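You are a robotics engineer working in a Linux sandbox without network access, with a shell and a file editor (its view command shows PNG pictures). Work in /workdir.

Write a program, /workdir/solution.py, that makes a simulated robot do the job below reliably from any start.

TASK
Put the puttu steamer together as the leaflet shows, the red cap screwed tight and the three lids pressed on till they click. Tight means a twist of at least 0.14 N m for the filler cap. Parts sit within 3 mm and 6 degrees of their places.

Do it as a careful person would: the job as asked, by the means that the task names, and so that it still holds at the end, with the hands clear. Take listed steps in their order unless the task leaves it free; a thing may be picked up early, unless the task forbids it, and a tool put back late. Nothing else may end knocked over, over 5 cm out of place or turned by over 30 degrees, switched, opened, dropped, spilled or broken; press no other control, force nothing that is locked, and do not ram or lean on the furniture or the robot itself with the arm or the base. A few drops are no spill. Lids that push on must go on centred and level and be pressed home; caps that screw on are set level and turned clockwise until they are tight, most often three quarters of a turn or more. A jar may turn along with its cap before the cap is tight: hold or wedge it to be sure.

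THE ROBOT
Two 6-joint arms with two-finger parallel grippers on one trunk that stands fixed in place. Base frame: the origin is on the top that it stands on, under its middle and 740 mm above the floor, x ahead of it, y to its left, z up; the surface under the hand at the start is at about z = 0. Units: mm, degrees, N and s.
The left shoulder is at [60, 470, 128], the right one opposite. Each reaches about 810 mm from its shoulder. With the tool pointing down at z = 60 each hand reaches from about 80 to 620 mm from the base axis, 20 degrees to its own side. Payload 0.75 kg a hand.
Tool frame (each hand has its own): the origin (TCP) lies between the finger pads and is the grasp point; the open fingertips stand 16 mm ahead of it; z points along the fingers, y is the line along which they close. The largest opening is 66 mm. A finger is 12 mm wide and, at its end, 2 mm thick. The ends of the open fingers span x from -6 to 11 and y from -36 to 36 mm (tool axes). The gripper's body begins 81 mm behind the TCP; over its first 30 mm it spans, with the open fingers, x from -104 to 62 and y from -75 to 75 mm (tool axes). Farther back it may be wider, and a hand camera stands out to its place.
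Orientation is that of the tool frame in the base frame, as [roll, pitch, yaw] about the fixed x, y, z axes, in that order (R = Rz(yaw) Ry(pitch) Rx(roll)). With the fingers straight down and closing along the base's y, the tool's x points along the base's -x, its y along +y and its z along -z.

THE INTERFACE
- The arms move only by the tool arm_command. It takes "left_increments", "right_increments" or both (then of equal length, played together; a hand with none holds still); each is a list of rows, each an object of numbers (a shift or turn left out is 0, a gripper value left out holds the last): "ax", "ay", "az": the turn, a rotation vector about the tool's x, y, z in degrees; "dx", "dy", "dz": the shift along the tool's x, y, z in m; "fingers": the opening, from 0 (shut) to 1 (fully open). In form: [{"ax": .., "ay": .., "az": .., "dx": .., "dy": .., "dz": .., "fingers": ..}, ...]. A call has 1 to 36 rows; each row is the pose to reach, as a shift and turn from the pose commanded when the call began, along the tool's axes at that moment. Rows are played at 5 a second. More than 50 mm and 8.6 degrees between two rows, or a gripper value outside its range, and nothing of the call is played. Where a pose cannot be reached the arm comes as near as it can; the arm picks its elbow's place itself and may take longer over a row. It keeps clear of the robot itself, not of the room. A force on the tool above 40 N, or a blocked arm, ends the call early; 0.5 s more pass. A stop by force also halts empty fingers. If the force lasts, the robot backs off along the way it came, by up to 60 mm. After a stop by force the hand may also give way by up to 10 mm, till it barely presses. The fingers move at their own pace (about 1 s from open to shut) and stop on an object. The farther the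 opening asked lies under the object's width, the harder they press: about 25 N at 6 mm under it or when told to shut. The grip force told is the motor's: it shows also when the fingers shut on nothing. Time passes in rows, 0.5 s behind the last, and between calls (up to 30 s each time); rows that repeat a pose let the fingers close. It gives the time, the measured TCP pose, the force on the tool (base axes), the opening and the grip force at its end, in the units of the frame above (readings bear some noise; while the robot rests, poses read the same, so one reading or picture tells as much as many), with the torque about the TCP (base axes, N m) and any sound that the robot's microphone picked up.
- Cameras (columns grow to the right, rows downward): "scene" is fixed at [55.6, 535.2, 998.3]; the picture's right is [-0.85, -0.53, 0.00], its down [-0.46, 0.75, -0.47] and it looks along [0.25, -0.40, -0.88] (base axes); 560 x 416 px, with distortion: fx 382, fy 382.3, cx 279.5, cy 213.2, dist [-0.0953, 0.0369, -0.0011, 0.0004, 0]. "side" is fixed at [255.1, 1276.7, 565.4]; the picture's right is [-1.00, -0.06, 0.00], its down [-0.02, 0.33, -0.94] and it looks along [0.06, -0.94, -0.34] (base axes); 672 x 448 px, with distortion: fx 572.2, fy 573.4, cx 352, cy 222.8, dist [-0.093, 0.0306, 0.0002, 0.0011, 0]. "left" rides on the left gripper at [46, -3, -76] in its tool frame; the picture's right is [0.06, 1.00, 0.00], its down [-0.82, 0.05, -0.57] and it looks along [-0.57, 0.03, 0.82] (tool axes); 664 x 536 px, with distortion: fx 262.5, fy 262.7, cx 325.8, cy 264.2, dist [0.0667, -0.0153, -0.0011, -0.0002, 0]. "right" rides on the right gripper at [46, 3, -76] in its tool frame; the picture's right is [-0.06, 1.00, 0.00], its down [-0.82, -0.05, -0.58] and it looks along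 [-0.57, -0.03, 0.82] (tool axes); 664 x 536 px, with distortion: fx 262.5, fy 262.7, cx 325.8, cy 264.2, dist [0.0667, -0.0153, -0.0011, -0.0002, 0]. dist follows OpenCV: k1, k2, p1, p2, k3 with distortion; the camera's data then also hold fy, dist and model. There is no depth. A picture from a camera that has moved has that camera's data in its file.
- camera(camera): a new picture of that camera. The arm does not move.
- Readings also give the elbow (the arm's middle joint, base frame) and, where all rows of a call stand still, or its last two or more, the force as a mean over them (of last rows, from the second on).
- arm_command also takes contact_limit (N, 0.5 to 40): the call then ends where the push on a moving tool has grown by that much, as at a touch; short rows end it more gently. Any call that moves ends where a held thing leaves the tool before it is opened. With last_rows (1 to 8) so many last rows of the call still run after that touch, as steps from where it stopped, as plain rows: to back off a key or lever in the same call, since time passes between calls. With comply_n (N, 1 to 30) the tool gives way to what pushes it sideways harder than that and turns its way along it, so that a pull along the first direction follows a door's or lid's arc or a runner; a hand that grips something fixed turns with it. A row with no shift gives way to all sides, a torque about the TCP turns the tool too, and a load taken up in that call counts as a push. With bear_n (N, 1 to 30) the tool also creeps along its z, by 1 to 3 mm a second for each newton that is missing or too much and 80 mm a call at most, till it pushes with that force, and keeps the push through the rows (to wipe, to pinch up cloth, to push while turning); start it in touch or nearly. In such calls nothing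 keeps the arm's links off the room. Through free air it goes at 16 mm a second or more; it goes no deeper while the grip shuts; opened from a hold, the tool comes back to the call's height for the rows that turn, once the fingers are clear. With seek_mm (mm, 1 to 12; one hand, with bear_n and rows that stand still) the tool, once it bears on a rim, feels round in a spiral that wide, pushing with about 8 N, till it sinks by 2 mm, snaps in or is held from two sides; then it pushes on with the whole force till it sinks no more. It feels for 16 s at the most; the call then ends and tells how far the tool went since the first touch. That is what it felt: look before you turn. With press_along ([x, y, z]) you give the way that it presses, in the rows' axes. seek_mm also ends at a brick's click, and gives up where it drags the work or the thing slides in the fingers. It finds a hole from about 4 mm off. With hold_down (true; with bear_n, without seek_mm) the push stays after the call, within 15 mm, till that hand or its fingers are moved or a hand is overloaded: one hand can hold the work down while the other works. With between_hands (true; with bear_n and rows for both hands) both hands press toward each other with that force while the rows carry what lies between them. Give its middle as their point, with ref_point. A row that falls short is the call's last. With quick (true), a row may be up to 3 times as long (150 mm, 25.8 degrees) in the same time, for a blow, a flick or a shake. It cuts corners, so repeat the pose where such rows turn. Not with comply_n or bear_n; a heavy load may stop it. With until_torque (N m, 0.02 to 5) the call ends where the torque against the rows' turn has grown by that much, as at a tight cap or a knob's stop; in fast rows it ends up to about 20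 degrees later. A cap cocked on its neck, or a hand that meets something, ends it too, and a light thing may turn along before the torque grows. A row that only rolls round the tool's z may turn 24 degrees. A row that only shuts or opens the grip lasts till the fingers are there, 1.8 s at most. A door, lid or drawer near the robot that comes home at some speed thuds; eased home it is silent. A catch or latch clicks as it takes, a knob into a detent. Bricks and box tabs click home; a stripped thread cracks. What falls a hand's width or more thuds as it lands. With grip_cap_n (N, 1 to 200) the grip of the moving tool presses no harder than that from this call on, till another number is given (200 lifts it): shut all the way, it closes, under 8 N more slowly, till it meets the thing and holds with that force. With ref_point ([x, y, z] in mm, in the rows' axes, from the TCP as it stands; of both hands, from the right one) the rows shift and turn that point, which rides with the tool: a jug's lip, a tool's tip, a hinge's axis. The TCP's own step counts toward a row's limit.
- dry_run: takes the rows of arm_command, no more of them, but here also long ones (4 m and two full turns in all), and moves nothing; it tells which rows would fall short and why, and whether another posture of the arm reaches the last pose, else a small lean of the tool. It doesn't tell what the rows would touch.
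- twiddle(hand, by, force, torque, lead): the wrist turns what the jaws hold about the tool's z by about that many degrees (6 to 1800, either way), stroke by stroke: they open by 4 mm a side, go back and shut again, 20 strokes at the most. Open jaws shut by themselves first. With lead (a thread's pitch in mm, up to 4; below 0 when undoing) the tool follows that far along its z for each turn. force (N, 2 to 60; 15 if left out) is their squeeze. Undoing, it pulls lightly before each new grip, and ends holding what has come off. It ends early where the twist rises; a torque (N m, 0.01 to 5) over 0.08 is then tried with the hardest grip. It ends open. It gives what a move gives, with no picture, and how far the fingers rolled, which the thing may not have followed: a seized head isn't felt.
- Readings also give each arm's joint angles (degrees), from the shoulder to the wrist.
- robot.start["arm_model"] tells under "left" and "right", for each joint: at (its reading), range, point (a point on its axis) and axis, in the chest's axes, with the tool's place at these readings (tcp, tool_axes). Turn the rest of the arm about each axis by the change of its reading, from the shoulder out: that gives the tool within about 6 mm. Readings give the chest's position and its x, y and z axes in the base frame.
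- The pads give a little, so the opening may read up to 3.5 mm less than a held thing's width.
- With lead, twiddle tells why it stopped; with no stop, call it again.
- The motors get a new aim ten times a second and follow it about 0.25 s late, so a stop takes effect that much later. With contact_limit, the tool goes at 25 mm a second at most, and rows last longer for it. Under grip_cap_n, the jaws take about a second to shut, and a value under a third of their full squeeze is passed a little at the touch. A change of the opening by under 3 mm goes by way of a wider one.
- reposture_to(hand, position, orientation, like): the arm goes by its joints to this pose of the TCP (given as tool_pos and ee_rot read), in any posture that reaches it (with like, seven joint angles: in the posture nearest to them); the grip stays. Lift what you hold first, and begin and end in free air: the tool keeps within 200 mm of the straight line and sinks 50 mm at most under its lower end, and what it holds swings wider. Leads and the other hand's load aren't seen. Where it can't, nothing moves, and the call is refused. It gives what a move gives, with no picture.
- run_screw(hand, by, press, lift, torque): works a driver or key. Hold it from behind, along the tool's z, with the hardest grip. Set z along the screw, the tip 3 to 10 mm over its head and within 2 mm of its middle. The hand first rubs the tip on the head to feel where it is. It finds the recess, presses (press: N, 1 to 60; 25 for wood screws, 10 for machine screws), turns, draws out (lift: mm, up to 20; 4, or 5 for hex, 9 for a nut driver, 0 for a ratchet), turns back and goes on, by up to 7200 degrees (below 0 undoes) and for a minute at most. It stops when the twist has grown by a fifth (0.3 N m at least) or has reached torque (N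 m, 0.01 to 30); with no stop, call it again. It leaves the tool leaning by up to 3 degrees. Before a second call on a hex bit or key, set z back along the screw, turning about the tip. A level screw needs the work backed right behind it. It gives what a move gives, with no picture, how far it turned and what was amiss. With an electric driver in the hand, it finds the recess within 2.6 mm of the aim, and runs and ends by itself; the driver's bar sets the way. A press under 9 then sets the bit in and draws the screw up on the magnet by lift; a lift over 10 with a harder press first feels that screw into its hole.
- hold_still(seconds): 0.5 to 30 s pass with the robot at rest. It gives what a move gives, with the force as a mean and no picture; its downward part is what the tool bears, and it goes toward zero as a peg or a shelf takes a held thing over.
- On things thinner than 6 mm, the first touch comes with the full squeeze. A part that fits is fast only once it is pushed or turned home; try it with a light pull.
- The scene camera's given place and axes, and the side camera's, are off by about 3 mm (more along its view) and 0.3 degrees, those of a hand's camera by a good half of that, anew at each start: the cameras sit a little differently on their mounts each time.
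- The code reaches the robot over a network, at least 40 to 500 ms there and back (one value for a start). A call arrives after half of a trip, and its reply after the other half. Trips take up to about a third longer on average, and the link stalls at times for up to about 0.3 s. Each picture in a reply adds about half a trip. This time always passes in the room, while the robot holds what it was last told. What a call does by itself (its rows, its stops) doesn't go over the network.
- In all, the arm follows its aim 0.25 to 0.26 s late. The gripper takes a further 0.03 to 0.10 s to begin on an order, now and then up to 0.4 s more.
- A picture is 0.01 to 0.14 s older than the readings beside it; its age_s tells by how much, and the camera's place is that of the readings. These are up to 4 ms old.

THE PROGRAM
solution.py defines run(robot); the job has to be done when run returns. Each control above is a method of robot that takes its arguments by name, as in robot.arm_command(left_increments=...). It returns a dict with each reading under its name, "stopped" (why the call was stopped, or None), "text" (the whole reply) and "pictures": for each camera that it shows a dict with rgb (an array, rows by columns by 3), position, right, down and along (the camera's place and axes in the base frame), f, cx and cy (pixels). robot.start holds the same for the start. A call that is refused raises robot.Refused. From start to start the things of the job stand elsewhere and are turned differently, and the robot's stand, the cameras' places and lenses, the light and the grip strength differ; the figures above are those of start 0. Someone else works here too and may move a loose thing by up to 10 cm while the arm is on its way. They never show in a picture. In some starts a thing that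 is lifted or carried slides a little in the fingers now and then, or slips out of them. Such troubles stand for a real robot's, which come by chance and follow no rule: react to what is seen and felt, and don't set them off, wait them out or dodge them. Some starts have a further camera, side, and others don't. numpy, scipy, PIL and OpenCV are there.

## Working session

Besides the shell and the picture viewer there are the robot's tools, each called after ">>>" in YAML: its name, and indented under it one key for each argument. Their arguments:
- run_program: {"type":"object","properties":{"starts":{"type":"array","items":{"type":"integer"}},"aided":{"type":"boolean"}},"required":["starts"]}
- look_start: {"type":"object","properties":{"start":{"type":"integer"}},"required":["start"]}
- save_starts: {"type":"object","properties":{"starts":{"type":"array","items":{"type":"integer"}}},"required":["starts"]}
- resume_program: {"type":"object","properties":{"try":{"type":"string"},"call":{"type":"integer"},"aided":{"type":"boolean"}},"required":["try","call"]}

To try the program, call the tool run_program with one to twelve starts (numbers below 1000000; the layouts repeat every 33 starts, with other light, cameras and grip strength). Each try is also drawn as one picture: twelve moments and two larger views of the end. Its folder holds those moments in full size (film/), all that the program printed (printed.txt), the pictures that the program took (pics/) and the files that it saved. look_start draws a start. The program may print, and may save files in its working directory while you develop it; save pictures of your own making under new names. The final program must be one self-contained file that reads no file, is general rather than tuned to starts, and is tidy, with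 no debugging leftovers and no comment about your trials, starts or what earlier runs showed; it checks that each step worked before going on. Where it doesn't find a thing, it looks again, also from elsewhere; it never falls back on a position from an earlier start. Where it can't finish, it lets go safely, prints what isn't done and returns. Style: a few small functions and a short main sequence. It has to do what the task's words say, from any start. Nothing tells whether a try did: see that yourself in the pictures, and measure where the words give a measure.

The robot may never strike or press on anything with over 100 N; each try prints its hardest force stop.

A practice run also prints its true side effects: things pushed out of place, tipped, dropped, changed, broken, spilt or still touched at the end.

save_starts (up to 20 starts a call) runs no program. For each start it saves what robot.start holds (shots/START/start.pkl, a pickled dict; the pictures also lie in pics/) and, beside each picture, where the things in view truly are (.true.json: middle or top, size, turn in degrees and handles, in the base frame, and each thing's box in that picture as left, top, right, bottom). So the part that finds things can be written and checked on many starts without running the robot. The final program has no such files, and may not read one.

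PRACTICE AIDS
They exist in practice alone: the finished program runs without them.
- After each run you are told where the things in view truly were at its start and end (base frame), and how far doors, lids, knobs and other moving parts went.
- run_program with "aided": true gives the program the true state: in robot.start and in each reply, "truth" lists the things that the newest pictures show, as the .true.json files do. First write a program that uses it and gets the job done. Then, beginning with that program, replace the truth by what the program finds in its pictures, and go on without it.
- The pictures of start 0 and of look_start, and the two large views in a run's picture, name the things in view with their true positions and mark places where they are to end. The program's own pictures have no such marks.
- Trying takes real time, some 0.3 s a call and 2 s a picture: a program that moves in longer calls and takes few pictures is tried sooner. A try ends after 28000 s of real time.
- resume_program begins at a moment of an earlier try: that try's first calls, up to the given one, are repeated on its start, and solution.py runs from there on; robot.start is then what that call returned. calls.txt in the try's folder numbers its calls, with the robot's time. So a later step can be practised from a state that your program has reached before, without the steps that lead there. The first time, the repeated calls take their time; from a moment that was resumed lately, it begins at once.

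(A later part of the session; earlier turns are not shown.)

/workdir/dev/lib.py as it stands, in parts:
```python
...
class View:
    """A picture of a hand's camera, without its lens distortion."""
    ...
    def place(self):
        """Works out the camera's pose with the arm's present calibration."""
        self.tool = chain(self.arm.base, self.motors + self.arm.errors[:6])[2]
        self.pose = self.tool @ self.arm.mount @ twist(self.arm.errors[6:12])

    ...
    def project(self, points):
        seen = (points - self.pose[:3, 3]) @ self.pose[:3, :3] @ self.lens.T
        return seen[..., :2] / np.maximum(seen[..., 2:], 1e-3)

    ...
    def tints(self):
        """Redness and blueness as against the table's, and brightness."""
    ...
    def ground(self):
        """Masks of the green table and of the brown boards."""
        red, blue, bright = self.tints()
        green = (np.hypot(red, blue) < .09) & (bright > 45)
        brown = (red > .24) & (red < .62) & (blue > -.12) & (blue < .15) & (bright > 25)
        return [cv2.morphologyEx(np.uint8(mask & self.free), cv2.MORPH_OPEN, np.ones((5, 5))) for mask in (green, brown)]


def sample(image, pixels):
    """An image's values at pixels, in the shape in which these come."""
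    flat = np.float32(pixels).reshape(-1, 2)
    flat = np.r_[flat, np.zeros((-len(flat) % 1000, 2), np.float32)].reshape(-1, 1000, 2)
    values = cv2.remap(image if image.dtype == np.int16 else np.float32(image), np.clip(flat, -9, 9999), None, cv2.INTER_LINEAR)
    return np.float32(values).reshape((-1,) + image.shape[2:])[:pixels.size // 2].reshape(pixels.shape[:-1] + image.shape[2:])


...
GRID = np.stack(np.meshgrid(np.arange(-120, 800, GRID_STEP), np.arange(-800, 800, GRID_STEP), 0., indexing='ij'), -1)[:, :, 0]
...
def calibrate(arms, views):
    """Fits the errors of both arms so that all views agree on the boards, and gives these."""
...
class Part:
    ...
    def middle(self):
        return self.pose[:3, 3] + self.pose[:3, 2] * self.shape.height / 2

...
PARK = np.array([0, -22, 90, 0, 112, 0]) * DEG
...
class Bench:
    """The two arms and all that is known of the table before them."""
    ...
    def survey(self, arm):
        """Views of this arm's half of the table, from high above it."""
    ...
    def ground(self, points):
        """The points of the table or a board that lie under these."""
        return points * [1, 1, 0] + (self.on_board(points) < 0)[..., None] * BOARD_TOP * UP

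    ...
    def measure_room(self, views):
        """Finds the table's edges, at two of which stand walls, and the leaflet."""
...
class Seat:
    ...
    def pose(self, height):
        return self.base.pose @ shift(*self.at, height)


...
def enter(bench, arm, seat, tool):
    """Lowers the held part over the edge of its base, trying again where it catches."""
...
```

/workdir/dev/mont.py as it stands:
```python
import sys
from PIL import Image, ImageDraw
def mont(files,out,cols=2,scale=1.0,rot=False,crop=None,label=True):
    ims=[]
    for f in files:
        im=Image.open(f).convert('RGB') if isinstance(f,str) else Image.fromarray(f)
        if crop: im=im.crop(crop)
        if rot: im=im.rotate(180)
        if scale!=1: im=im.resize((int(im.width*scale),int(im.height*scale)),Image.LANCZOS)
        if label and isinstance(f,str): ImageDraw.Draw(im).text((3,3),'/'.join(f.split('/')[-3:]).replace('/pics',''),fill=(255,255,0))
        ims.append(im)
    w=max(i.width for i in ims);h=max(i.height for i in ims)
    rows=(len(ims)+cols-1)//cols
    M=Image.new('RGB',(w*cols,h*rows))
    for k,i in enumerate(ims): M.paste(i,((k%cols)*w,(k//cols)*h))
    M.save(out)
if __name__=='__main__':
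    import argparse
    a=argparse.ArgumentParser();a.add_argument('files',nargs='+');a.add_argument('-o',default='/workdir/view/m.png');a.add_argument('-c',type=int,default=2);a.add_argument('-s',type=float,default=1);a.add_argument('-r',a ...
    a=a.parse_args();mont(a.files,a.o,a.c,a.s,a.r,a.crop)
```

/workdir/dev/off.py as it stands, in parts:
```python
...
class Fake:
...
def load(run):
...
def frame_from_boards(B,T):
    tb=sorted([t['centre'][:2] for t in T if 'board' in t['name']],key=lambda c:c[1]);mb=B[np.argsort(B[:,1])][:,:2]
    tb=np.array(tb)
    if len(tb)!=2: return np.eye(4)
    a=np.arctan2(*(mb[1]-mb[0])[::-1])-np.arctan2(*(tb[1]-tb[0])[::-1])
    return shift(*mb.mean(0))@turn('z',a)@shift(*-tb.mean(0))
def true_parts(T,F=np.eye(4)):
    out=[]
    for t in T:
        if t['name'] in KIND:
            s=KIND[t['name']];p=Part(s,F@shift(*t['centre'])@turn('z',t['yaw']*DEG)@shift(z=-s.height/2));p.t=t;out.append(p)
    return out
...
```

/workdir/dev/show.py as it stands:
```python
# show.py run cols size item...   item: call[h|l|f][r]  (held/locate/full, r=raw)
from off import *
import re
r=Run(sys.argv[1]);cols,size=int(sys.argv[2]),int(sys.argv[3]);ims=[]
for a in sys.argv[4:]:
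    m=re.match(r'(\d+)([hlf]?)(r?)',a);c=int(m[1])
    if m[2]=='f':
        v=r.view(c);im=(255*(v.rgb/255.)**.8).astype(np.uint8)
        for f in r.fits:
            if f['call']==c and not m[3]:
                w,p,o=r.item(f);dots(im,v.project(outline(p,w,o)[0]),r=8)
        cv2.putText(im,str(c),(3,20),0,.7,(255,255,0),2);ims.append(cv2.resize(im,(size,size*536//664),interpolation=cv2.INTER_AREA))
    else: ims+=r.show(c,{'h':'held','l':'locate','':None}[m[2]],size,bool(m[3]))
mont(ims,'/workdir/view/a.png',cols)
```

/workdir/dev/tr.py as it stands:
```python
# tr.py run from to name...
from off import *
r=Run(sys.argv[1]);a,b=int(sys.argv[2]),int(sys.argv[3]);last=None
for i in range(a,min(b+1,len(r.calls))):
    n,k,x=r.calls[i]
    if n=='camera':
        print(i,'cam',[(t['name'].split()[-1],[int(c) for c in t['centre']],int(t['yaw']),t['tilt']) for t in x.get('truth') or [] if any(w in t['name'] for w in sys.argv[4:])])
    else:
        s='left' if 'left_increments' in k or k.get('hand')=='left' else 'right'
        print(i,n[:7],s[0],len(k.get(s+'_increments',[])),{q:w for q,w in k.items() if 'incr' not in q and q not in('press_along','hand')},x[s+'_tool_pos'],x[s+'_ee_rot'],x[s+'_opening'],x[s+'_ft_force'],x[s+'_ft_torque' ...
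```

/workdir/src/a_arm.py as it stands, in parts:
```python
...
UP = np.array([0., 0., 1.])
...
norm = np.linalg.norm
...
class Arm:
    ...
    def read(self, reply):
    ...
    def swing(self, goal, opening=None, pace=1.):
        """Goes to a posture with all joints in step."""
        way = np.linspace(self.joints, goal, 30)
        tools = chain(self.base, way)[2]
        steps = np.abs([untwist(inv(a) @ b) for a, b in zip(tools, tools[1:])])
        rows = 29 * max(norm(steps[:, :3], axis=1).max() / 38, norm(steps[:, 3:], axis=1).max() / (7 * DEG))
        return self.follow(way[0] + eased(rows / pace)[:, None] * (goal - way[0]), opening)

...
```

```bash
cd /workdir/dev; python3 show.py 011_start2 3 440 258fr 260f 265f 258l 260l 265h; python3 tr.py 011_start2 258 266 tube sieve | cut -c1-330; cat ../runs/011_start1/printed.txt | head; cat ../runs/011_start1/calls.txt | tail -3
```

```text
258 cam [('tube', [445, 48, 145], -69, 0), ('sieve', [375, 102, 144], -145, 0), ('tube', [374, 103, 145], -2, 0), ('sieve', [610, -264, 13], 97, 100), ('tube', [362, 14, 145], 42, 0), ('sieve', [378, 24, 285], 161, 2), ('board', [357, 349, 6], -90, 0)]
259 arm_com r 7 {} [444.6, 49.8, 306.7] [-179.7, 47.3, -130.1] 10.3 [-9.6, -11.1, -7.8] [0.05, -0.07, -0.06]
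260 cam [('tube', [445, 48, 145], -69, 0), ('sieve', [375, 102, 144], -145, 0), ('tube', [374, 103, 145], -2, 0), ('sieve', [610, -264, 13], 97, 100), ('tube', [362, 14, 145], 42, 0), ('sieve', [444, 54, 268], 162, 3), ('board', [357, 349, 6], -90, 0)]
261 arm_com r 7 {} [450.7, 47.3, 299.1] [-179.4, 47.1, -130.2] 10.3 [-1.3, -0.5, -0.9] [0.09, -0.08, 0.01]
262 arm_com r 6 {} [450.6, 46.1, 291.2] [-179.4, 46.5, -130.7] 10.3 [-3.0, -4.2, -2.0] [0.1, -0.22, -0.03]
263 arm_com r 3 {} [450.6, 47.4, 290.7] [-179.8, 47.1, -130.8] 10.3 [7.5, 11.3, 7.4] [-0.02, 0.03, -0.09]
264 arm_com r 9 {} [449.6, 45.2, 289.8] [-179.8, 48.6, -131.0] 10.3 [3.0, 2.9, 6.7] [0.08, -0.1, 0.04]
265 cam [('tube', [445, 48, 145], -69, 1), ('sieve', [375, 102, 144], -145, 0), ('tube', [374, 103, 145], -2, 0), ('sieve', [610, -264, 13], 97, 100), ('tube', [362, 14, 145], 42, 0), ('sieve', [450, 51, 251], 161, 1), ('board', [357, 349, 6], -90, 0)]
266 arm_com r 7 {} [449.0, 43.8, 302.8] [-179.6, 48.0, -130.9] 10.3 [-7.9, -11.6, -6.9] [0.05, -0.04, 0.0]
435 830.4 s camera
436 832.2 s arm_command
437 836.0 s arm_command
```

View /workdir/view/a.png

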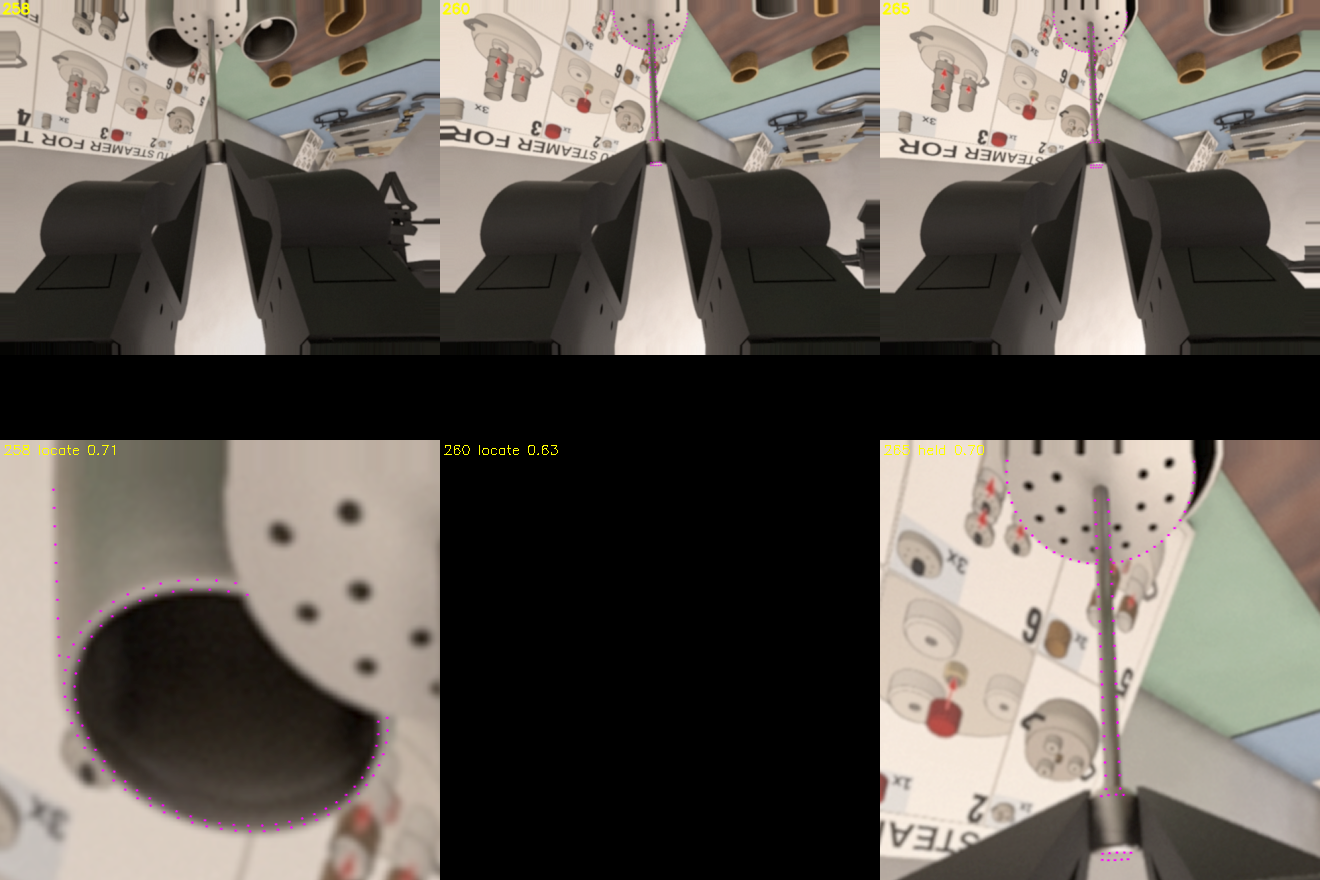

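```bash
cd /workdir
cat > dev/e_survey.py <<'E'
def experiment(robot):
    bench=Bench(robot)
    for a in bench.arms: a.swing(PARK,66)
    views=[v for a in bench.arms for v in bench.survey(a)]
E
python3 dev/build.py dev/e_survey.py; cat dev/build.py; (while true; do free -m | sed -n 2p; sleep 20; done > /tmp/mem.txt 2>&1 &) ; sleep 1
```

```text
import sys,glob,re
parts=[open(f).read() for f in sorted(glob.glob('/workdir/src/*.py'))]
txt='\n\n'.join(parts)
open('/workdir/dev/lib.py','w').write(txt+'\ndef dbg(*a): pass\n')
if len(sys.argv)>1:
    if sys.argv[1]=='lib': sys.exit()
    if 'def run(' in txt: txt=txt.replace('def run(','def main_run(')
    txt+=open('/workdir/dev/harness.py').read()+''.join(open(f).read() for f in sys.argv[1:])
else:
    txt=re.sub(r'(?m)^\s*dbg\(.*\n','',txt)
compile(txt,'solution.py','exec')
open('/workdir/solution.py','w').write(txt)
```

>>> run_program:
  starts: [5,6,7,9,11,12,13,14,15,16,17,18]
  aided: true

```text
start 5: the program ran to its end; ended at 112 s after 44 calls; force stops 0; side effects: none; picture: runs/012_start5/film.png
truly, at the start (base frame, mm): puttu steamer middle [375.0, -41.0, 50.0], turned -93.0 degrees; puttu tube middle [449.0, 313.0, 75.0], turned -142.0 degrees; stemmed sieve middle [473.0, -535.0, 44.0], turned 177.0 degrees; coir grip middle [357.0, 355.0, 32.0], turned 170.0 degrees; puttu tube middle [73.0, 275.0, 28.0], turned 89.0 degrees; stemmed sieve middle [335.0, -348.0, 56.0], turned 52.0 degrees; coir grip middle [320.0, 177.0, 32.0], turned -9.0 degrees; puttu tube middle [479.0, 210.0, 75.0], turned -133.0 degrees; stemmed sieve middle [420.0, -268.0, 56.0], turned -35.0 degrees; coir grip middle [219.0, 328.0, 32.0], turned 162.0 degrees; filler cap middle [217.0,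 -30.0, 10.0], turned -61.0 degrees; vented lid middle [514.0, -324.0, 28.0], turned 94.0 degrees; vented lid middle [192.0, -372.0, 22.0], turned 97.0 degrees; vented lid middle [388.0, -528.0, 16.0], turned -49.0 degrees; tube board middle [367.0, 269.0, 6.0], turned -91.0 degrees; steamer leaflet middle [644.0, -67.0, 133.0], turned -91.0 degrees
truly, at the end (base frame, mm): puttu steamer middle [375.0, -41.0, 50.0], turned -93.0 degrees; puttu tube middle [449.0, 313.0, 75.0], turned -142.0 degrees; stemmed sieve middle [473.0, -535.0, 44.0], turned 177.0 degrees; coir grip middle [357.0, 355.0, 32.0], turned 170.0 degrees; puttu tube middle [73.0, 275.0, 28.0], turned 89.0 degrees; stemmed sieve middle [335.0, -348.0, 56.0], turned 52.0 degrees; coir grip middle [320.0, 177.0, 32.0], turned -9.0 degrees; puttu tube middle [479.0, 210.0, 75.0], turned -133.0 degrees; stemmed sieve middle [420.0, -268.0, 56.0], turned -35.0 degrees; coir grip middle [219.0, 328.0, 32.0], turned 162.0 degrees; filler cap middle [217.0, -30.0, 10.0], turned -61.0 degrees; vented lid middle [514.0, -324.0, 28.0], turned 94.0 degrees; vented lid middle [192.0, -372.0, 22.0], turned 97.0 degrees; vented lid middle [388.0, -528.0, 16.0], turned -49.0 degrees; sieve board middle [372.0, -345.0, 6.0], turned -90.0 degrees; tube board middle [367.0, 269.0, 6.0], turned -91.0 degrees

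start 6: the program ran to its end; ended at 100 s after 44 calls; force stops 0; side effects: none; picture: runs/012_start6/film.png
truly, at the start (base frame, mm): puttu steamer middle [321.0, -30.0, 50.0], turned -89.0 degrees; puttu tube middle [18.0, 277.0, 28.0], turned -170.0 degrees; stemmed sieve middle [441.0, -432.0, 56.0], turned -93.0 degrees; coir grip middle [271.0, 401.0, 32.0], turned -109.0 degrees; puttu tube middle [193.0, 171.0, 75.0], turned -55.0 degrees; stemmed sieve middle [458.0, -325.0, 56.0], turned -52.0 degrees; coir grip middle [438.0, 364.0, 32.0], turned -103.0 degrees; puttu tube middle [184.0, 385.0, 75.0], turned 163.0 degrees; stemmed sieve middle [429.0, -532.0, 44.0], turned 100.0 degrees; coir grip middle [145.0, 49.0, 20.0], turned 101.0 degrees; filler cap middle [216.0, -380.0, 22.0], turned 136.0 degrees; vented lid middle [145.0, -44.0, 16.0], turned -81.0 degrees; vented lid middle [275.0, -516.0, 22.0], turned -128.0 degrees; vented lid middle [150.0, -201.0, 22.0], turned -118.0 degrees; tube board middle [306.0, 274.0, 6.0], turned -94.0 degrees; steamer leaflet middle [592.0, -45.0, 133.0], turned -90.0 degrees
truly, at the end (base frame, mm): puttu steamer middle [321.0, -30.0, 50.0], turned -89.0 degrees; puttu tube middle [18.0, 277.0, 28.0], turned -170.0 degrees; stemmed sieve middle [441.0, -432.0, 56.0], turned -93.0 degrees; coir grip middle [271.0, 401.0, 32.0], turned -109.0 degrees; puttu tube middle [193.0, 171.0, 75.0], turned -55.0 degrees; stemmed sieve middle [458.0, -325.0, 56.0], turned -52.0 degrees; coir grip middle [438.0, 364.0, 32.0], turned -103.0 degrees; puttu tube middle [184.0, 385.0, 75.0], turned 163.0 degrees; stemmed sieve middle [429.0, -532.0, 44.0], turned 100.0 degrees; coir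 grip middle [145.0, 49.0, 20.0], turned 101.0 degrees; filler cap middle [216.0, -380.0, 22.0], turned 136.0 degrees; vented lid middle [145.0, -44.0, 16.0], turned -81.0 degrees; vented lid middle [275.0, -516.0, 22.0], turned -128.0 degrees; vented lid middle [150.0, -201.0, 22.0], turned -118.0 degrees; sieve board middle [322.0, -345.0, 6.0], turned -90.0 degrees; tube board middle [306.0, 274.0, 6.0], turned -94.0 degrees

start 7: the program ran to its end; ended at 94 s after 44 calls; force stops 0; side effects: none; picture: runs/012_start7/film.png
truly, at the start (base frame, mm): puttu steamer middle [383.0, -46.0, 50.0], turned -95.0 degrees; puttu tube middle [440.0, 156.0, 75.0], turned -61.0 degrees; stemmed sieve middle [352.0, -243.0, 56.0], turned -13.0 degrees; coir grip middle [546.0, 369.0, 27.0], turned 180.0 degrees; puttu tube middle [518.0, 290.0, 75.0], turned -167.0 degrees; stemmed sieve middle [274.0, -385.0, 56.0], turned -153.0 degrees; coir grip middle [361.0, 326.0, 32.0], turned -143.0 degrees; puttu tube middle [230.0, 52.0, 63.0], turned 87.0 degrees; stemmed sieve middle [347.0, -520.0, 44.0], turned 27.0 degrees; coir grip middle [231.0, 186.0, 32.0], turned 175.0 degrees; filler cap middle [224.0, -118.0, 10.0], turned 69.0 degrees; vented lid middle [370.0, -379.0, 28.0], turned 58.0 degrees; vented lid middle [542.0, -362.0, 22.0], turned 16.0 degrees; vented lid middle [238.0, -257.0, 28.0], turned 153.0 degrees; tube board middle [372.0, 255.0, 6.0], turned -90.0 degrees; sieve board middle [365.0, -354.0, 6.0], turned -92.0 degrees
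truly, at the end (base frame, mm): puttu steamer middle [383.0, -46.0, 50.0], turned -95.0 degrees; puttu tube middle [440.0, 156.0, 75.0], turned -61.0 degrees; stemmed sieve middle [352.0, -243.0, 56.0], turned -13.0 degrees; coir grip middle [546.0, 369.0, 27.0], turned 180.0 degrees; puttu tube middle [518.0, 290.0, 75.0], turned -167.0 degrees; stemmed sieve middle [274.0, -385.0, 56.0], turned -153.0 degrees; coir grip middle [361.0, 326.0, 32.0], turned -143.0 degrees; puttu tube middle [230.0, 52.0, 63.0], turned 87.0 degrees; stemmed sieve middle [347.0, -520.0, 44.0], turned 27.0 degrees; coir grip middle [231.0, 186.0, 32.0], turned 175.0 degrees; filler cap middle [224.0, -118.0, 10.0], turned 69.0 degrees; vented lid middle [370.0, -379.0, 28.0], turned 58.0 degrees; vented lid middle [542.0, -362.0, 22.0], turned 16.0 degrees; vented lid middle [238.0, -257.0, 28.0], turned 153.0 degrees; sieve board middle [365.0, -354.0, 6.0], turned -92.0 degrees; tube board middle [372.0, 255.0, 6.0], turned -90.0 degrees

start 9: the program ran to its end; ended at 106 s after 44 calls; force stops 0; side effects: none; picture: runs/012_start9/film.png
truly, at the start (base frame, mm): puttu steamer middle [315.0, -88.0, 50.0], turned -91.0 degrees; puttu tube middle [357.0, 395.0, 63.0], turned -1.0 degrees; stemmed sieve middle [301.0, -307.0, 56.0], turned 7.0 degrees; coir grip middle [236.0, 389.0, 20.0], turned 38.0 degrees; puttu tube middle [380.0, 286.0, 75.0], turned -41.0 degrees; stemmed sieve middle [391.0, -578.0, 44.0], turned -131.0 degrees; coir grip middle [318.0, 179.0, 32.0], turned -95.0 degrees; puttu tube middle [139.0, 81.0, 63.0], turned -135.0 degrees; stemmed sieve middle [399.0, -347.0, 56.0], turned 112.0 degrees; coir grip middle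 [487.0, 199.0, 29.0], turned -17.0 degrees; filler cap middle [176.0, -327.0, 22.0], turned -4.0 degrees; vented lid middle [116.0, -133.0, 16.0], turned -143.0 degrees; vented lid middle [204.0, -430.0, 28.0], turned 81.0 degrees; vented lid middle [490.0, -496.0, 24.0], turned 4.0 degrees; tube board middle [322.0, 205.0, 6.0], turned -90.0 degrees; steamer leaflet middle [592.0, -95.0, 133.0], turned -90.0 degrees
truly, at the end (base frame, mm): puttu steamer middle [315.0, -88.0, 50.0], turned -91.0 degrees; puttu tube middle [357.0, 395.0, 63.0], turned -1.0 degrees; stemmed sieve middle [301.0, -307.0, 56.0], turned 7.0 degrees; coir grip middle [236.0, 389.0, 20.0], turned 38.0 degrees; puttu tube middle [380.0, 286.0, 75.0], turned -41.0 degrees; stemmed sieve middle [391.0, -578.0, 44.0], turned -131.0 degrees; coir grip middle [318.0, 179.0, 32.0], turned -95.0 degrees; puttu tube middle [139.0, 81.0, 63.0], turned -135.0 degrees; stemmed sieve middle [399.0, -347.0, 56.0], turned 112.0 degrees; coir grip middle [487.0, 199.0, 29.0], turned -17.0 degrees; filler cap middle [176.0, -327.0, 22.0], turned -4.0 degrees; vented lid middle [116.0, -133.0, 16.0], turned -143.0 degrees; vented lid middle [204.0, -430.0, 28.0], turned 81.0 degrees; vented lid middle [490.0, -496.0, 24.0], turned 4.0 degrees; sieve board middle [322.0, -395.0, 6.0], turned -90.0 degrees; tube board middle [322.0, 205.0, 6.0], turned -90.0 degrees

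start 11: the program ran to its end; ended at 107 s after 44 calls; force stops 0; side effects: none; picture: runs/012_start11/film.png
truly, at the start (base frame, mm): puttu steamer middle [317.0, -96.0, 50.0], turned -94.0 degrees; puttu tube middle [611.0, 192.0, 28.0], turned -31.0 degrees; stemmed sieve middle [139.0, -338.0, 44.0], turned -31.0 degrees; coir grip middle [243.0, 376.0, 27.0], turned -85.0 degrees; puttu tube middle [403.0, 120.0, 75.0], turned -17.0 degrees; stemmed sieve middle [256.0, -320.0, 56.0], turned 169.0 degrees; coir grip middle [426.0, 305.0, 32.0], turned 95.0 degrees; puttu tube middle [173.0, 172.0, 75.0], turned 152.0 degrees; stemmed sieve middle [444.0, -573.0, 44.0], turned 154.0 degrees; coir grip middle [238.0, 283.0, 32.0], turned -173.0 degrees; filler cap middle [366.0, -573.0, 10.0], turned 124.0 degrees; vented lid middle [283.0, -471.0, 28.0], turned 122.0 degrees; vented lid middle [113.0, -225.0, 16.0], turned 53.0 degrees; vented lid middle [410.0, -483.0, 28.0], turned 156.0 degrees; steamer leaflet middle [592.0, -95.0, 133.0], turned -90.0 degrees; tube board middle [320.0, 208.0, 6.0], turned -91.0 degrees
truly, at the end (base frame, mm): puttu steamer middle [317.0, -96.0, 50.0], turned -94.0 degrees; puttu tube middle [611.0, 192.0, 28.0], turned -31.0 degrees; stemmed sieve middle [139.0, -338.0, 44.0], turned -31.0 degrees; coir grip middle [243.0, 376.0, 27.0], turned -85.0 degrees; puttu tube middle [403.0, 120.0, 75.0], turned -17.0 degrees; stemmed sieve middle [256.0, -320.0, 56.0], turned 169.0 degrees; coir grip middle [426.0, 305.0, 32.0], turned 95.0 degrees; puttu tube middle [173.0, 172.0, 75.0], turned 152.0 degrees; stemmed sieve middle [444.0, -573.0, 44.0], turned 154.0 degrees; coir grip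 middle [238.0, 283.0, 32.0], turned -173.0 degrees; filler cap middle [366.0, -573.0, 10.0], turned 124.0 degrees; vented lid middle [283.0, -471.0, 28.0], turned 122.0 degrees; vented lid middle [113.0, -225.0, 16.0], turned 53.0 degrees; vented lid middle [410.0, -483.0, 28.0], turned 156.0 degrees; sieve board middle [322.0, -395.0, 6.0], turned -90.0 degrees; tube board middle [320.0, 208.0, 6.0], turned -91.0 degrees

start 12: the program ran to its end; ended at 111 s after 44 calls; force stops 0; side effects: none; picture: runs/012_start12/film.png
truly, at the start (base frame, mm): puttu steamer middle [400.0, -76.0, 50.0], turned -86.0 degrees; puttu tube middle [363.0, 119.0, 75.0], turned 174.0 degrees; stemmed sieve middle [176.0, -248.0, 44.0], turned 7.0 degrees; coir grip middle [417.0, 418.0, 20.0], turned -33.0 degrees; puttu tube middle [295.0, 310.0, 75.0], turned -78.0 degrees; stemmed sieve middle [499.0, -411.0, 56.0], turned -69.0 degrees; coir grip middle [217.0, 250.0, 32.0], turned 6.0 degrees; puttu tube middle [668.0, 247.0, 28.0], turned -97.0 degrees; stemmed sieve middle [277.0, -418.0, 56.0], turned 87.0 degrees; coir grip middle [270.0, 129.0, 32.0], turned 60.0 degrees; filler cap middle [183.0, -118.0, 10.0], turned 7.0 degrees; vented lid middle [326.0, -501.0, 28.0], turned -10.0 degrees; vented lid middle [539.0, -495.0, 24.0], turned 152.0 degrees; vented lid middle [226.0, -343.0, 28.0], turned 172.0 degrees; tube board middle [362.0, 230.0, 6.0], turned -87.0 degrees; steamer leaflet middle [642.0, -95.0, 133.0], turned -90.0 degrees
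truly, at the end (base frame, mm): puttu steamer middle [400.0, -76.0, 50.0], turned -86.0 degrees; puttu tube middle [363.0, 119.0, 75.0], turned 174.0 degrees; stemmed sieve middle [176.0, -248.0, 44.0], turned 7.0 degrees; coir grip middle [417.0, 418.0, 20.0], turned -33.0 degrees; puttu tube middle [295.0, 310.0, 75.0], turned -78.0 degrees; stemmed sieve middle [499.0, -411.0, 56.0], turned -69.0 degrees; coir grip middle [217.0, 250.0, 32.0], turned 6.0 degrees; puttu tube middle [668.0, 247.0, 28.0], turned -97.0 degrees; stemmed sieve middle [277.0, -418.0, 56.0], turned 87.0 degrees; coir grip middle [270.0, 129.0, 32.0], turned 60.0 degrees; filler cap middle [183.0, -118.0, 10.0], turned 7.0 degrees; vented lid middle [326.0, -501.0, 28.0], turned -10.0 degrees; vented lid middle [539.0, -495.0, 24.0], turned 152.0 degrees; vented lid middle [226.0, -343.0, 28.0], turned 172.0 degrees; sieve board middle [372.0, -395.0, 6.0], turned -90.0 degrees; tube board middle [362.0, 230.0, 6.0], turned -87.0 degrees

start 13: the program ran to its end; ended at 110 s after 44 calls; force stops 0; side effects: none; picture: runs/012_start13/film.png
truly, at the start (base frame, mm): puttu steamer middle [372.0, 55.0, 50.0], turned -90.0 degrees; puttu tube middle [353.0, 286.0, 75.0], turned 179.0 degrees; stemmed sieve middle [411.0, -333.0, 56.0], turned 153.0 degrees; coir grip middle [268.0, 297.0, 32.0], turned -63.0 degrees; puttu tube middle [494.0, 532.0, 63.0], turned 100.0 degrees; stemmed sieve middle [591.0, -285.0, 13.0], turned -91.0 degrees; coir grip middle [551.0, 308.0, 27.0], turned 91.0 degrees; puttu tube middle [225.0, 127.0, 63.0], turned 104.0 degrees; stemmed sieve middle [319.0, -210.0, 56.0], turned 142.0 degrees; coir grip middle [234.0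, 393.0, 32.0], turned 171.0 degrees; filler cap middle [393.0, -252.0, 22.0], turned 162.0 degrees; vented lid middle [176.0, -6.0, 16.0], turned 164.0 degrees; vented lid middle [400.0, -434.0, 21.0], turned -15.0 degrees; vented lid middle [179.0, -320.0, 16.0], turned -45.0 degrees; tube board middle [372.0, 355.0, 6.0], turned -90.0 degrees; sieve board middle [361.0, -261.0, 6.0], turned -89.0 degrees
truly, at the end (base frame, mm): puttu steamer middle [372.0, 55.0, 50.0], turned -90.0 degrees; puttu tube middle [353.0, 286.0, 75.0], turned 179.0 degrees; stemmed sieve middle [411.0, -333.0, 56.0], turned 153.0 degrees; coir grip middle [268.0, 297.0, 32.0], turned -63.0 degrees; puttu tube middle [494.0, 532.0, 63.0], turned 100.0 degrees; stemmed sieve middle [591.0, -285.0, 13.0], turned -91.0 degrees; coir grip middle [551.0, 308.0, 27.0], turned 91.0 degrees; puttu tube middle [225.0, 127.0, 63.0], turned 104.0 degrees; stemmed sieve middle [319.0, -210.0, 56.0], turned 142.0 degrees; coir grip middle [234.0, 393.0, 32.0], turned 171.0 degrees; filler cap middle [393.0, -252.0, 22.0], turned 162.0 degrees; vented lid middle [176.0, -6.0, 16.0], turned 164.0 degrees; vented lid middle [400.0, -434.0, 21.0], turned -15.0 degrees; vented lid middle [179.0, -320.0, 16.0], turned -45.0 degrees; tube board middle [372.0, 355.0, 6.0], turned -90.0 degrees; sieve board middle [361.0, -261.0, 6.0], turned -89.0 degrees

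start 14: the program ran to its end; ended at 98 s after 44 calls; force stops 0; side effects: none; picture: runs/012_start14/film.png
truly, at the start (base frame, mm): puttu steamer middle [344.0, 55.0, 50.0], turned -88.0 degrees; puttu tube middle [552.0, 653.0, 28.0], turned -5.0 degrees; stemmed sieve middle [509.0, 3.0, 44.0], turned 2.0 degrees; coir grip middle [407.0, 511.0, 29.0], turned -29.0 degrees; puttu tube middle [94.0, 335.0, 28.0], turned -88.0 degrees; stemmed sieve middle [188.0, -67.0, 44.0], turned 133.0 degrees; coir grip middle [275.0, 453.0, 32.0], turned -38.0 degrees; puttu tube middle [320.0, 257.0, 75.0], turned -47.0 degrees; stemmed sieve middle [173.0, -192.0, 44.0], turned -126.0 degrees; coir grip middle [174.0, 76.0, 20.0], turned 85.0 degrees; filler cap middle [176.0, -277.0, 10.0], turned -117.0 degrees; vented lid middle [480.0, -298.0, 28.0], turned 28.0 degrees; vented lid middle [371.0, -419.0, 16.0], turned -5.0 degrees; vented lid middle [384.0, -291.0, 28.0], turned 108.0 degrees; tube board middle [372.0, 355.0, 6.0], turned -90.0 degrees; sieve board middle [372.0, -245.0, 6.0], turned -90.0 degrees
truly, at the end (base frame, mm): puttu steamer middle [344.0, 55.0, 50.0], turned -88.0 degrees; puttu tube middle [552.0, 653.0, 28.0], turned -5.0 degrees; stemmed sieve middle [509.0, 3.0, 44.0], turned 2.0 degrees; coir grip middle [407.0, 511.0, 29.0], turned -29.0 degrees; puttu tube middle [94.0, 335.0, 28.0], turned -88.0 degrees; stemmed sieve middle [188.0, -67.0, 44.0], turned 133.0 degrees; coir grip middle [275.0, 453.0, 32.0], turned -38.0 degrees; puttu tube middle [320.0, 257.0, 75.0], turned -47.0 degrees; stemmed sieve middle [173.0, -192.0, 44.0], turned -126.0 degrees; coir grip middle [174.0, 76.0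, 20.0], turned 85.0 degrees; filler cap middle [176.0, -277.0, 10.0], turned -117.0 degrees; vented lid middle [480.0, -298.0, 28.0], turned 28.0 degrees; vented lid middle [371.0, -419.0, 16.0], turned -5.0 degrees; vented lid middle [384.0, -291.0, 28.0], turned 108.0 degrees; tube board middle [372.0, 355.0, 6.0], turned -90.0 degrees; sieve board middle [372.0, -245.0, 6.0], turned -90.0 degrees

start 15: the program ran to its end; ended at 94 s after 44 calls; force stops 0; side effects: none; picture: runs/012_start15/film.png
truly, at the start (base frame, mm): puttu steamer middle [268.0, 85.0, 50.0], turned 4.0 degrees; puttu tube middle [405.0, 459.0, 75.0], turned 33.0 degrees; stemmed sieve middle [138.0, -346.0, 13.0], turned 86.0 degrees; coir grip middle [285.0, 483.0, 32.0], turned -169.0 degrees; puttu tube middle [234.0, 248.0, 75.0], turned 110.0 degrees; stemmed sieve middle [341.0, -447.0, 44.0], turned -46.0 degrees; coir grip middle [386.0, 367.0, 32.0], turned 2.0 degrees; puttu tube middle [362.0, 259.0, 75.0], turned 17.0 degrees; stemmed sieve middle [613.0, -235.0, 13.0], turned -83.0 degrees; coir grip middle [487.0, 180.0, 20.0], turned 173.0 degrees; filler cap middle [183.0, -61.0, 10.0], turned 146.0 degrees; vented lid middle [350.0, -353.0, 28.0], turned 139.0 degrees; vented lid middle [174.0, -176.0, 16.0], turned -115.0 degrees; vented lid middle [485.0, -381.0, 28.0], turned -46.0 degrees; tube board middle [372.0, 355.0, 6.0], turned -90.0 degrees; sieve board middle [369.0, -272.0, 6.0], turned -89.0 degrees
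truly, at the end (base frame, mm): puttu steamer middle [268.0, 85.0, 50.0], turned 4.0 degrees; puttu tube middle [405.0, 459.0, 75.0], turned 33.0 degrees; stemmed sieve middle [138.0, -346.0, 13.0], turned 86.0 degrees; coir grip middle [285.0, 483.0, 32.0], turned -169.0 degrees; puttu tube middle [234.0, 248.0, 75.0], turned 110.0 degrees; stemmed sieve middle [341.0, -447.0, 44.0], turned -46.0 degrees; coir grip middle [386.0, 367.0, 32.0], turned 2.0 degrees; puttu tube middle [362.0, 259.0, 75.0], turned 17.0 degrees; stemmed sieve middle [613.0, -235.0, 13.0], turned -83.0 degrees; coir grip middle [487.0, 180.0, 20.0], turned 173.0 degrees; filler cap middle [183.0, -61.0, 10.0], turned 146.0 degrees; vented lid middle [350.0, -353.0, 28.0], turned 139.0 degrees; vented lid middle [174.0, -176.0, 16.0], turned -115.0 degrees; vented lid middle [485.0, -381.0, 28.0], turned -46.0 degrees; tube board middle [372.0, 355.0, 6.0], turned -90.0 degrees; sieve board middle [369.0, -272.0, 6.0], turned -89.0 degrees

start 16: the program ran to its end; ended at 92 s after 44 calls; force stops 0; side effects: none; picture: runs/012_start16/film.png
truly, at the start (base frame, mm): puttu steamer middle [372.0, 5.0, 50.0], turned -90.0 degrees; puttu tube middle [231.0, 342.0, 75.0], turned -105.0 degrees; stemmed sieve middle [520.0, -356.0, 56.0], turned 178.0 degrees; coir grip middle [235.0, 465.0, 27.0], turned 103.0 degrees; puttu tube middle [495.0, 285.0, 75.0], turned -40.0 degrees; stemmed sieve middle [473.0, -264.0, 56.0], turned -70.0 degrees; coir grip middle [452.0, 190.0, 32.0], turned 80.0 degrees; puttu tube middle [68.0, 263.0, 28.0], turned -120.0 degrees; stemmed sieve middle [425.0, -170.0, 56.0], turned 176.0 degrees; coir grip middle [423.0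, 495.0, 20.0], turned -127.0 degrees; filler cap middle [221.0, -399.0, 22.0], turned 72.0 degrees; vented lid middle [209.0, -204.0, 28.0], turned 38.0 degrees; vented lid middle [376.0, -351.0, 28.0], turned 177.0 degrees; vented lid middle [348.0, -461.0, 22.0], turned 0.0 degrees; tube board middle [372.0, 305.0, 6.0], turned -90.0 degrees; sieve board middle [364.0, -293.0, 6.0], turned -87.0 degrees
truly, at the end (base frame, mm): puttu steamer middle [372.0, 5.0, 50.0], turned -90.0 degrees; puttu tube middle [231.0, 342.0, 75.0], turned -105.0 degrees; stemmed sieve middle [520.0, -356.0, 56.0], turned 178.0 degrees; coir grip middle [235.0, 465.0, 27.0], turned 103.0 degrees; puttu tube middle [495.0, 285.0, 75.0], turned -40.0 degrees; stemmed sieve middle [473.0, -264.0, 56.0], turned -70.0 degrees; coir grip middle [452.0, 190.0, 32.0], turned 80.0 degrees; puttu tube middle [68.0, 263.0, 28.0], turned -120.0 degrees; stemmed sieve middle [425.0, -170.0, 56.0], turned 176.0 degrees; coir grip middle [423.0, 495.0, 20.0], turned -127.0 degrees; filler cap middle [221.0, -399.0, 22.0], turned 72.0 degrees; vented lid middle [209.0, -204.0, 28.0], turned 38.0 degrees; vented lid middle [376.0, -351.0, 28.0], turned 177.0 degrees; vented lid middle [348.0, -461.0, 22.0], turned 0.0 degrees; tube board middle [372.0, 305.0, 6.0], turned -90.0 degrees; sieve board middle [364.0, -293.0, 6.0], turned -87.0 degrees

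start 17: the program ran to its end; ended at 113 s after 44 calls; force stops 0; side effects: none; picture: runs/012_start17/film.png
truly, at the start (base frame, mm): puttu steamer middle [421.0, 48.0, 50.0], turned -90.0 degrees; puttu tube middle [358.0, 532.0, 63.0], turned -38.0 degrees; stemmed sieve middle [602.0, -329.0, 13.0], turned -139.0 degrees; coir grip middle [415.0, 358.0, 32.0], turned -6.0 degrees; puttu tube middle [452.0, 530.0, 63.0], turned 124.0 degrees; stemmed sieve middle [136.0, -172.0, 13.0], turned 85.0 degrees; coir grip middle [225.0, 328.0, 32.0], turned -94.0 degrees; puttu tube middle [53.0, 112.0, 28.0], turned -32.0 degrees; stemmed sieve middle [612.0, -231.0, 13.0], turned -138.0 degrees; coir grip middle [167.0, 36.0, 20.0], turned 112.0 degrees; filler cap middle [471.0, -387.0, 22.0], turned 169.0 degrees; vented lid middle [260.0, -378.0, 28.0], turned -31.0 degrees; vented lid middle [366.0, -426.0, 16.0], turned 153.0 degrees; vented lid middle [416.0, -248.0, 28.0], turned 106.0 degrees; tube board middle [353.0, 345.0, 6.0], turned -90.0 degrees; sieve board middle [372.0, -245.0, 6.0], turned -90.0 degrees
truly, at the end (base frame, mm): puttu steamer middle [421.0, 48.0, 50.0], turned -90.0 degrees; puttu tube middle [358.0, 532.0, 63.0], turned -38.0 degrees; stemmed sieve middle [602.0, -329.0, 13.0], turned -139.0 degrees; coir grip middle [415.0, 358.0, 32.0], turned -6.0 degrees; puttu tube middle [452.0, 530.0, 63.0], turned 124.0 degrees; stemmed sieve middle [136.0, -172.0, 13.0], turned 85.0 degrees; coir grip middle [225.0, 328.0, 32.0], turned -94.0 degrees; puttu tube middle [53.0, 112.0, 28.0], turned -32.0 degrees; stemmed sieve middle [612.0, -231.0, 13.0], turned -138.0 degrees; coir grip middle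 [167.0, 36.0, 20.0], turned 112.0 degrees; filler cap middle [471.0, -387.0, 22.0], turned 169.0 degrees; vented lid middle [260.0, -378.0, 28.0], turned -31.0 degrees; vented lid middle [366.0, -426.0, 16.0], turned 153.0 degrees; vented lid middle [416.0, -248.0, 28.0], turned 106.0 degrees; tube board middle [353.0, 345.0, 6.0], turned -90.0 degrees; sieve board middle [372.0, -245.0, 6.0], turned -90.0 degrees

start 18: the program ran to its end; ended at 111 s after 44 calls; force stops 0; side effects: none; picture: runs/012_start18/film.png
truly, at the start (base frame, mm): puttu steamer middle [343.0, -89.0, 50.0], turned -173.0 degrees; puttu tube middle [409.0, 477.0, 28.0], turned -180.0 degrees; stemmed sieve middle [212.0, -192.0, 14.0], turned -10.0 degrees; coir grip middle [546.0, 206.0, 27.0], turned 149.0 degrees; puttu tube middle [283.0, 190.0, 75.0], turned -96.0 degrees; stemmed sieve middle [258.0, -517.0, 56.0], turned -78.0 degrees; coir grip middle [258.0, 326.0, 32.0], turned -116.0 degrees; puttu tube middle [395.0, 102.0, 75.0], turned -5.0 degrees; stemmed sieve middle [469.0, -406.0, 56.0], turned -48.0 degrees; coir grip middle [286.0, 90.0, 32.0], turned -2.0 degrees; filler cap middle [333.0, -315.0, 22.0], turned -41.0 degrees; vented lid middle [479.0, -257.0, 28.0], turned -77.0 degrees; vented lid middle [315.0, -430.0, 28.0], turned 167.0 degrees; vented lid middle [441.0, -586.0, 16.0], turned 115.0 degrees; tube board middle [372.0, 205.0, 6.0], turned -90.0 degrees; sieve board middle [372.0, -395.0, 6.0], turned -90.0 degrees
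truly, at the end (base frame, mm): puttu steamer middle [343.0, -89.0, 50.0], turned -173.0 degrees; puttu tube middle [409.0, 477.0, 28.0], turned -180.0 degrees; stemmed sieve middle [212.0, -192.0, 14.0], turned -10.0 degrees; coir grip middle [546.0, 206.0, 27.0], turned 149.0 degrees; puttu tube middle [283.0, 190.0, 75.0], turned -96.0 degrees; stemmed sieve middle [258.0, -517.0, 56.0], turned -78.0 degrees; coir grip middle [258.0, 326.0, 32.0], turned -116.0 degrees; puttu tube middle [395.0, 102.0, 75.0], turned -5.0 degrees; stemmed sieve middle [469.0, -406.0, 56.0], turned -48.0 degrees; coir grip middle [286.0, 90.0, 32.0], turned -2.0 degrees; filler cap middle [333.0, -315.0, 22.0], turned -41.0 degrees; vented lid middle [479.0, -257.0, 28.0], turned -77.0 degrees; vented lid middle [315.0, -430.0, 28.0], turned 167.0 degrees; vented lid middle [441.0, -586.0, 16.0], turned 115.0 degrees; sieve board middle [372.0, -395.0, 6.0], turned -90.0 degrees; tube board middle [372.0, 205.0, 6.0], turned -90.0 degrees
```

```bash
cd /workdir; sort -k3 -n /tmp/mem.txt | tail -1; tail -qn1 runs/012_start*/dbg.txt | head -3; cat > dev/sv.py <<'E'
from off import *
import glob,os
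RUNS=sorted([os.path.basename(d) for p in ('009','010','011','012') for d in glob.glob('/workdir/runs/%s_*'%p)],key=lambda s:int(s.split('start')[1]))
seen=set();RUNS=[r for r in RUNS if not (r.split('start')[1] in seen or seen.add(r.split('start')[1]))]
def survey(run,n=20):
    log=pickle.load(open('/workdir/runs/'+run+'/log.pkl','rb'));rb=Fake(log[0][2]);bench=Bench(rb);arms={a.side:a for a in bench.arms}
    files=sorted([f for f in glob.glob('/workdir/runs/'+run+'/pics/*.png') if not os.path.basename(f).startswith('000_')],key=lambda f:int(os.path.basename(f).split('_')[0]))
    views=[];T={}
    for n_,k,r in log:
        if n_=='note': continue
        if 'left_tool_pos' in r:
            for a in bench.arms: a.read(r)
        for t in r.get('truth') or []: T[(t['name'],tuple(np.round(np.array(t['centre'])/8)))]=t
        if n_=='camera':
            views.append(View(arms[k['camera']],dict(r['pictures'][k['camera']],rgb=cv2.imread(files[len(views)])[...,::-1].copy())))
            if len(views)==n: break
    f='/workdir/runs/'+run+'/cal.pkl'
    if os.path.exists(f):
        E,B=pickle.load(open(f,'rb'))
        for a,e in zip(bench.arms,E): a.errors=e
        for v in views: v.tints()
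    else:
        B=calibrate(bench.arms,views);pickle.dump(([a.errors for a in bench.arms],B),open(f,'wb'))
    for v in views: v.place()
    bench.boards=B;bench.measure_room(views);T=list(T.values())
    bs={t['name']:t for t in T if 'board' in t['name']}
    P=[]
    for p in true_parts(T,frame_from_boards(B,list(bs.values()))):
        if not any(norm(p.middle-q.middle)<15 for q in P): P.append(p)
    return bench,views,P
if __name__=='__main__':
    for r in RUNS[int(sys.argv[1])::2]:
        t=time.time();b,V,P=survey(r);print(r,len(P),np.round([b.near,b.far,b.right,b.left]),np.round(b.leaflet),'%.0fs'%(time.time()-t),[(p.shape.name[:4],p.t['tilt']) for p in P if p.t['tilt']>3],flush=True)
E
cd dev; python3 sv.py 0 > /tmp/a0 2>&1 & cd /workdir/dev; python3 sv.py 1 > /tmp/a1 2>&1; wait; cat /tmp/a0 /tmp/a1 | cut -c1-200
```

```text
Mem:            3984        1314        2502          13         390        2670
44 106s CPU 1.03 MB 139
44 111s CPU 1.07 MB 139
44 110s CPU 1.05 MB 139
009_start0 14 [ -54.  744. -695.  604.] [547. -66. 216.] 2s [('coir', 17), ('tube', 92), ('coir', 15), ('lid', 13)]
009_start2 14 [ -48.  753. -593.  706.] [553.  68. 216.] 2s [('tube', 92), ('siev', 100), ('lid', 17)]
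009_start4 14 [ -54.  744. -692.  607.] [544.  50. 216.] 2s [('siev', 100), ('lid', 16)]
012_start6 14 [-102.  699. -695.  604.] [493. -47. 218.] 10s [('tube', 92), ('lid', 13), ('lid', 13)]
011_start8 14 [ -51.  750. -647.  658.] [541.  20. 216.] 11s [('lid', 22)]
010_start10 14 [ -99.  699. -647.  655.] [502.  22. 218.] 16s [('coir', 16)]
012_start12 14 [ -51.  747. -746.  556.] [544. -96. 216.] 9s [('tube', 92), ('lid', 19)]
012_start14 14 [ -51.  750. -593.  709.] [544.  56. 216.] 12s [('tube', 93), ('coir', 21), ('tube', 92)]
012_start16 14 [ -48.  753. -647.  658.] [556.  -6. 216.] 10s [('coir', 15), ('tube', 92), ('lid', 14)]
012_start18 14 [ -48.  756. -743.  559.] [550. -89. 218.] 10s [('tube', 92), ('siev', 101), ('coir', 16)]
010_start1 14 [ -54.  747. -746.  553.] [547. -96. 216.] 7s []
009_start3 14 [-108.  693. -692.  607.] [496. -10. 216.] 2s [('tube', 92), ('coir', 20), ('tube', 92), ('coir', 16), ('lid', 21)]
012_start5 14 [ -51.  750. -695.  607.] [547. -65. 218.] 12s [('tube', 92), ('lid', 14)]
012_start7 14 [ -60.  750. -692.  616.] [544. -56. 218.] 17s [('coir', 16), ('lid', 14)]
012_start9 14 [-108.  696. -743.  559.] [490. -88. 216.] 9s [('coir', 21), ('lid', 19)]
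012_start11 14 [-111.  690. -746.  556.] [487. -95. 218.] 10s [('tube', 92), ('coir', 15)]
012_start13 14 [ -48.  750. -593.  709.] [553.  32. 216.] 9s [('siev', 100), ('coir', 14), ('lid', 13)]
012_start15 14 [ -54.  744. -596.  709.] [550.  36. 216.] 13s [('siev', 100), ('siev', 100)]
012_start17 14 [ -51.  750. -596.  706.] [547.  74. 216.] 8s [('siev', 100), ('siev', 100), ('tube', 92), ('siev', 100)]
010_start32 14 [ -54.  747. -743.  556.] [ 538. -124.  216.] 7s [('coir', 18)]
```

```bash
cd /workdir/dev; cat > t_occ.py <<'E'
from sv import *
b,V,P=survey(sys.argv[1]);ims=[]
G=b.ground(GRID);M=[np.maximum(*v.ground()) for v in V]
for h in (5,22,50,124):
    num=den=0
    for v,m in zip(V,M):
        px=v.project(G+h*UP);way=G+h*UP-v.pose[:3,3]
        w=sample(v.free,px)*np.clip(2+norm(way[...,:2],axis=-1)/way[...,2],0,1)
        num=num+w*(1-sample(m,px));den=den+w
    o=num/(den+.5)
    im=cv2.applyColorMap(np.uint8(np.clip(o,0,1)**2*255),cv2.COLORMAP_INFERNO)[...,::-1].copy()
    for p in P:
        c=(p.middle[:2]-GRID[0,0,:2])/3;cv2.putText(im,p.shape.name[:2],(int(c[1])+8,int(c[0])-8),0,.35,(0,255,0))
    ims.append(cv2.resize(im[10:-10,30:-30],None,fx=1.4,fy=1.4))
mont(ims,'/workdir/view/a.png',2)
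E
python3 t_occ.py 012_start17
```

```text
(no output)
```

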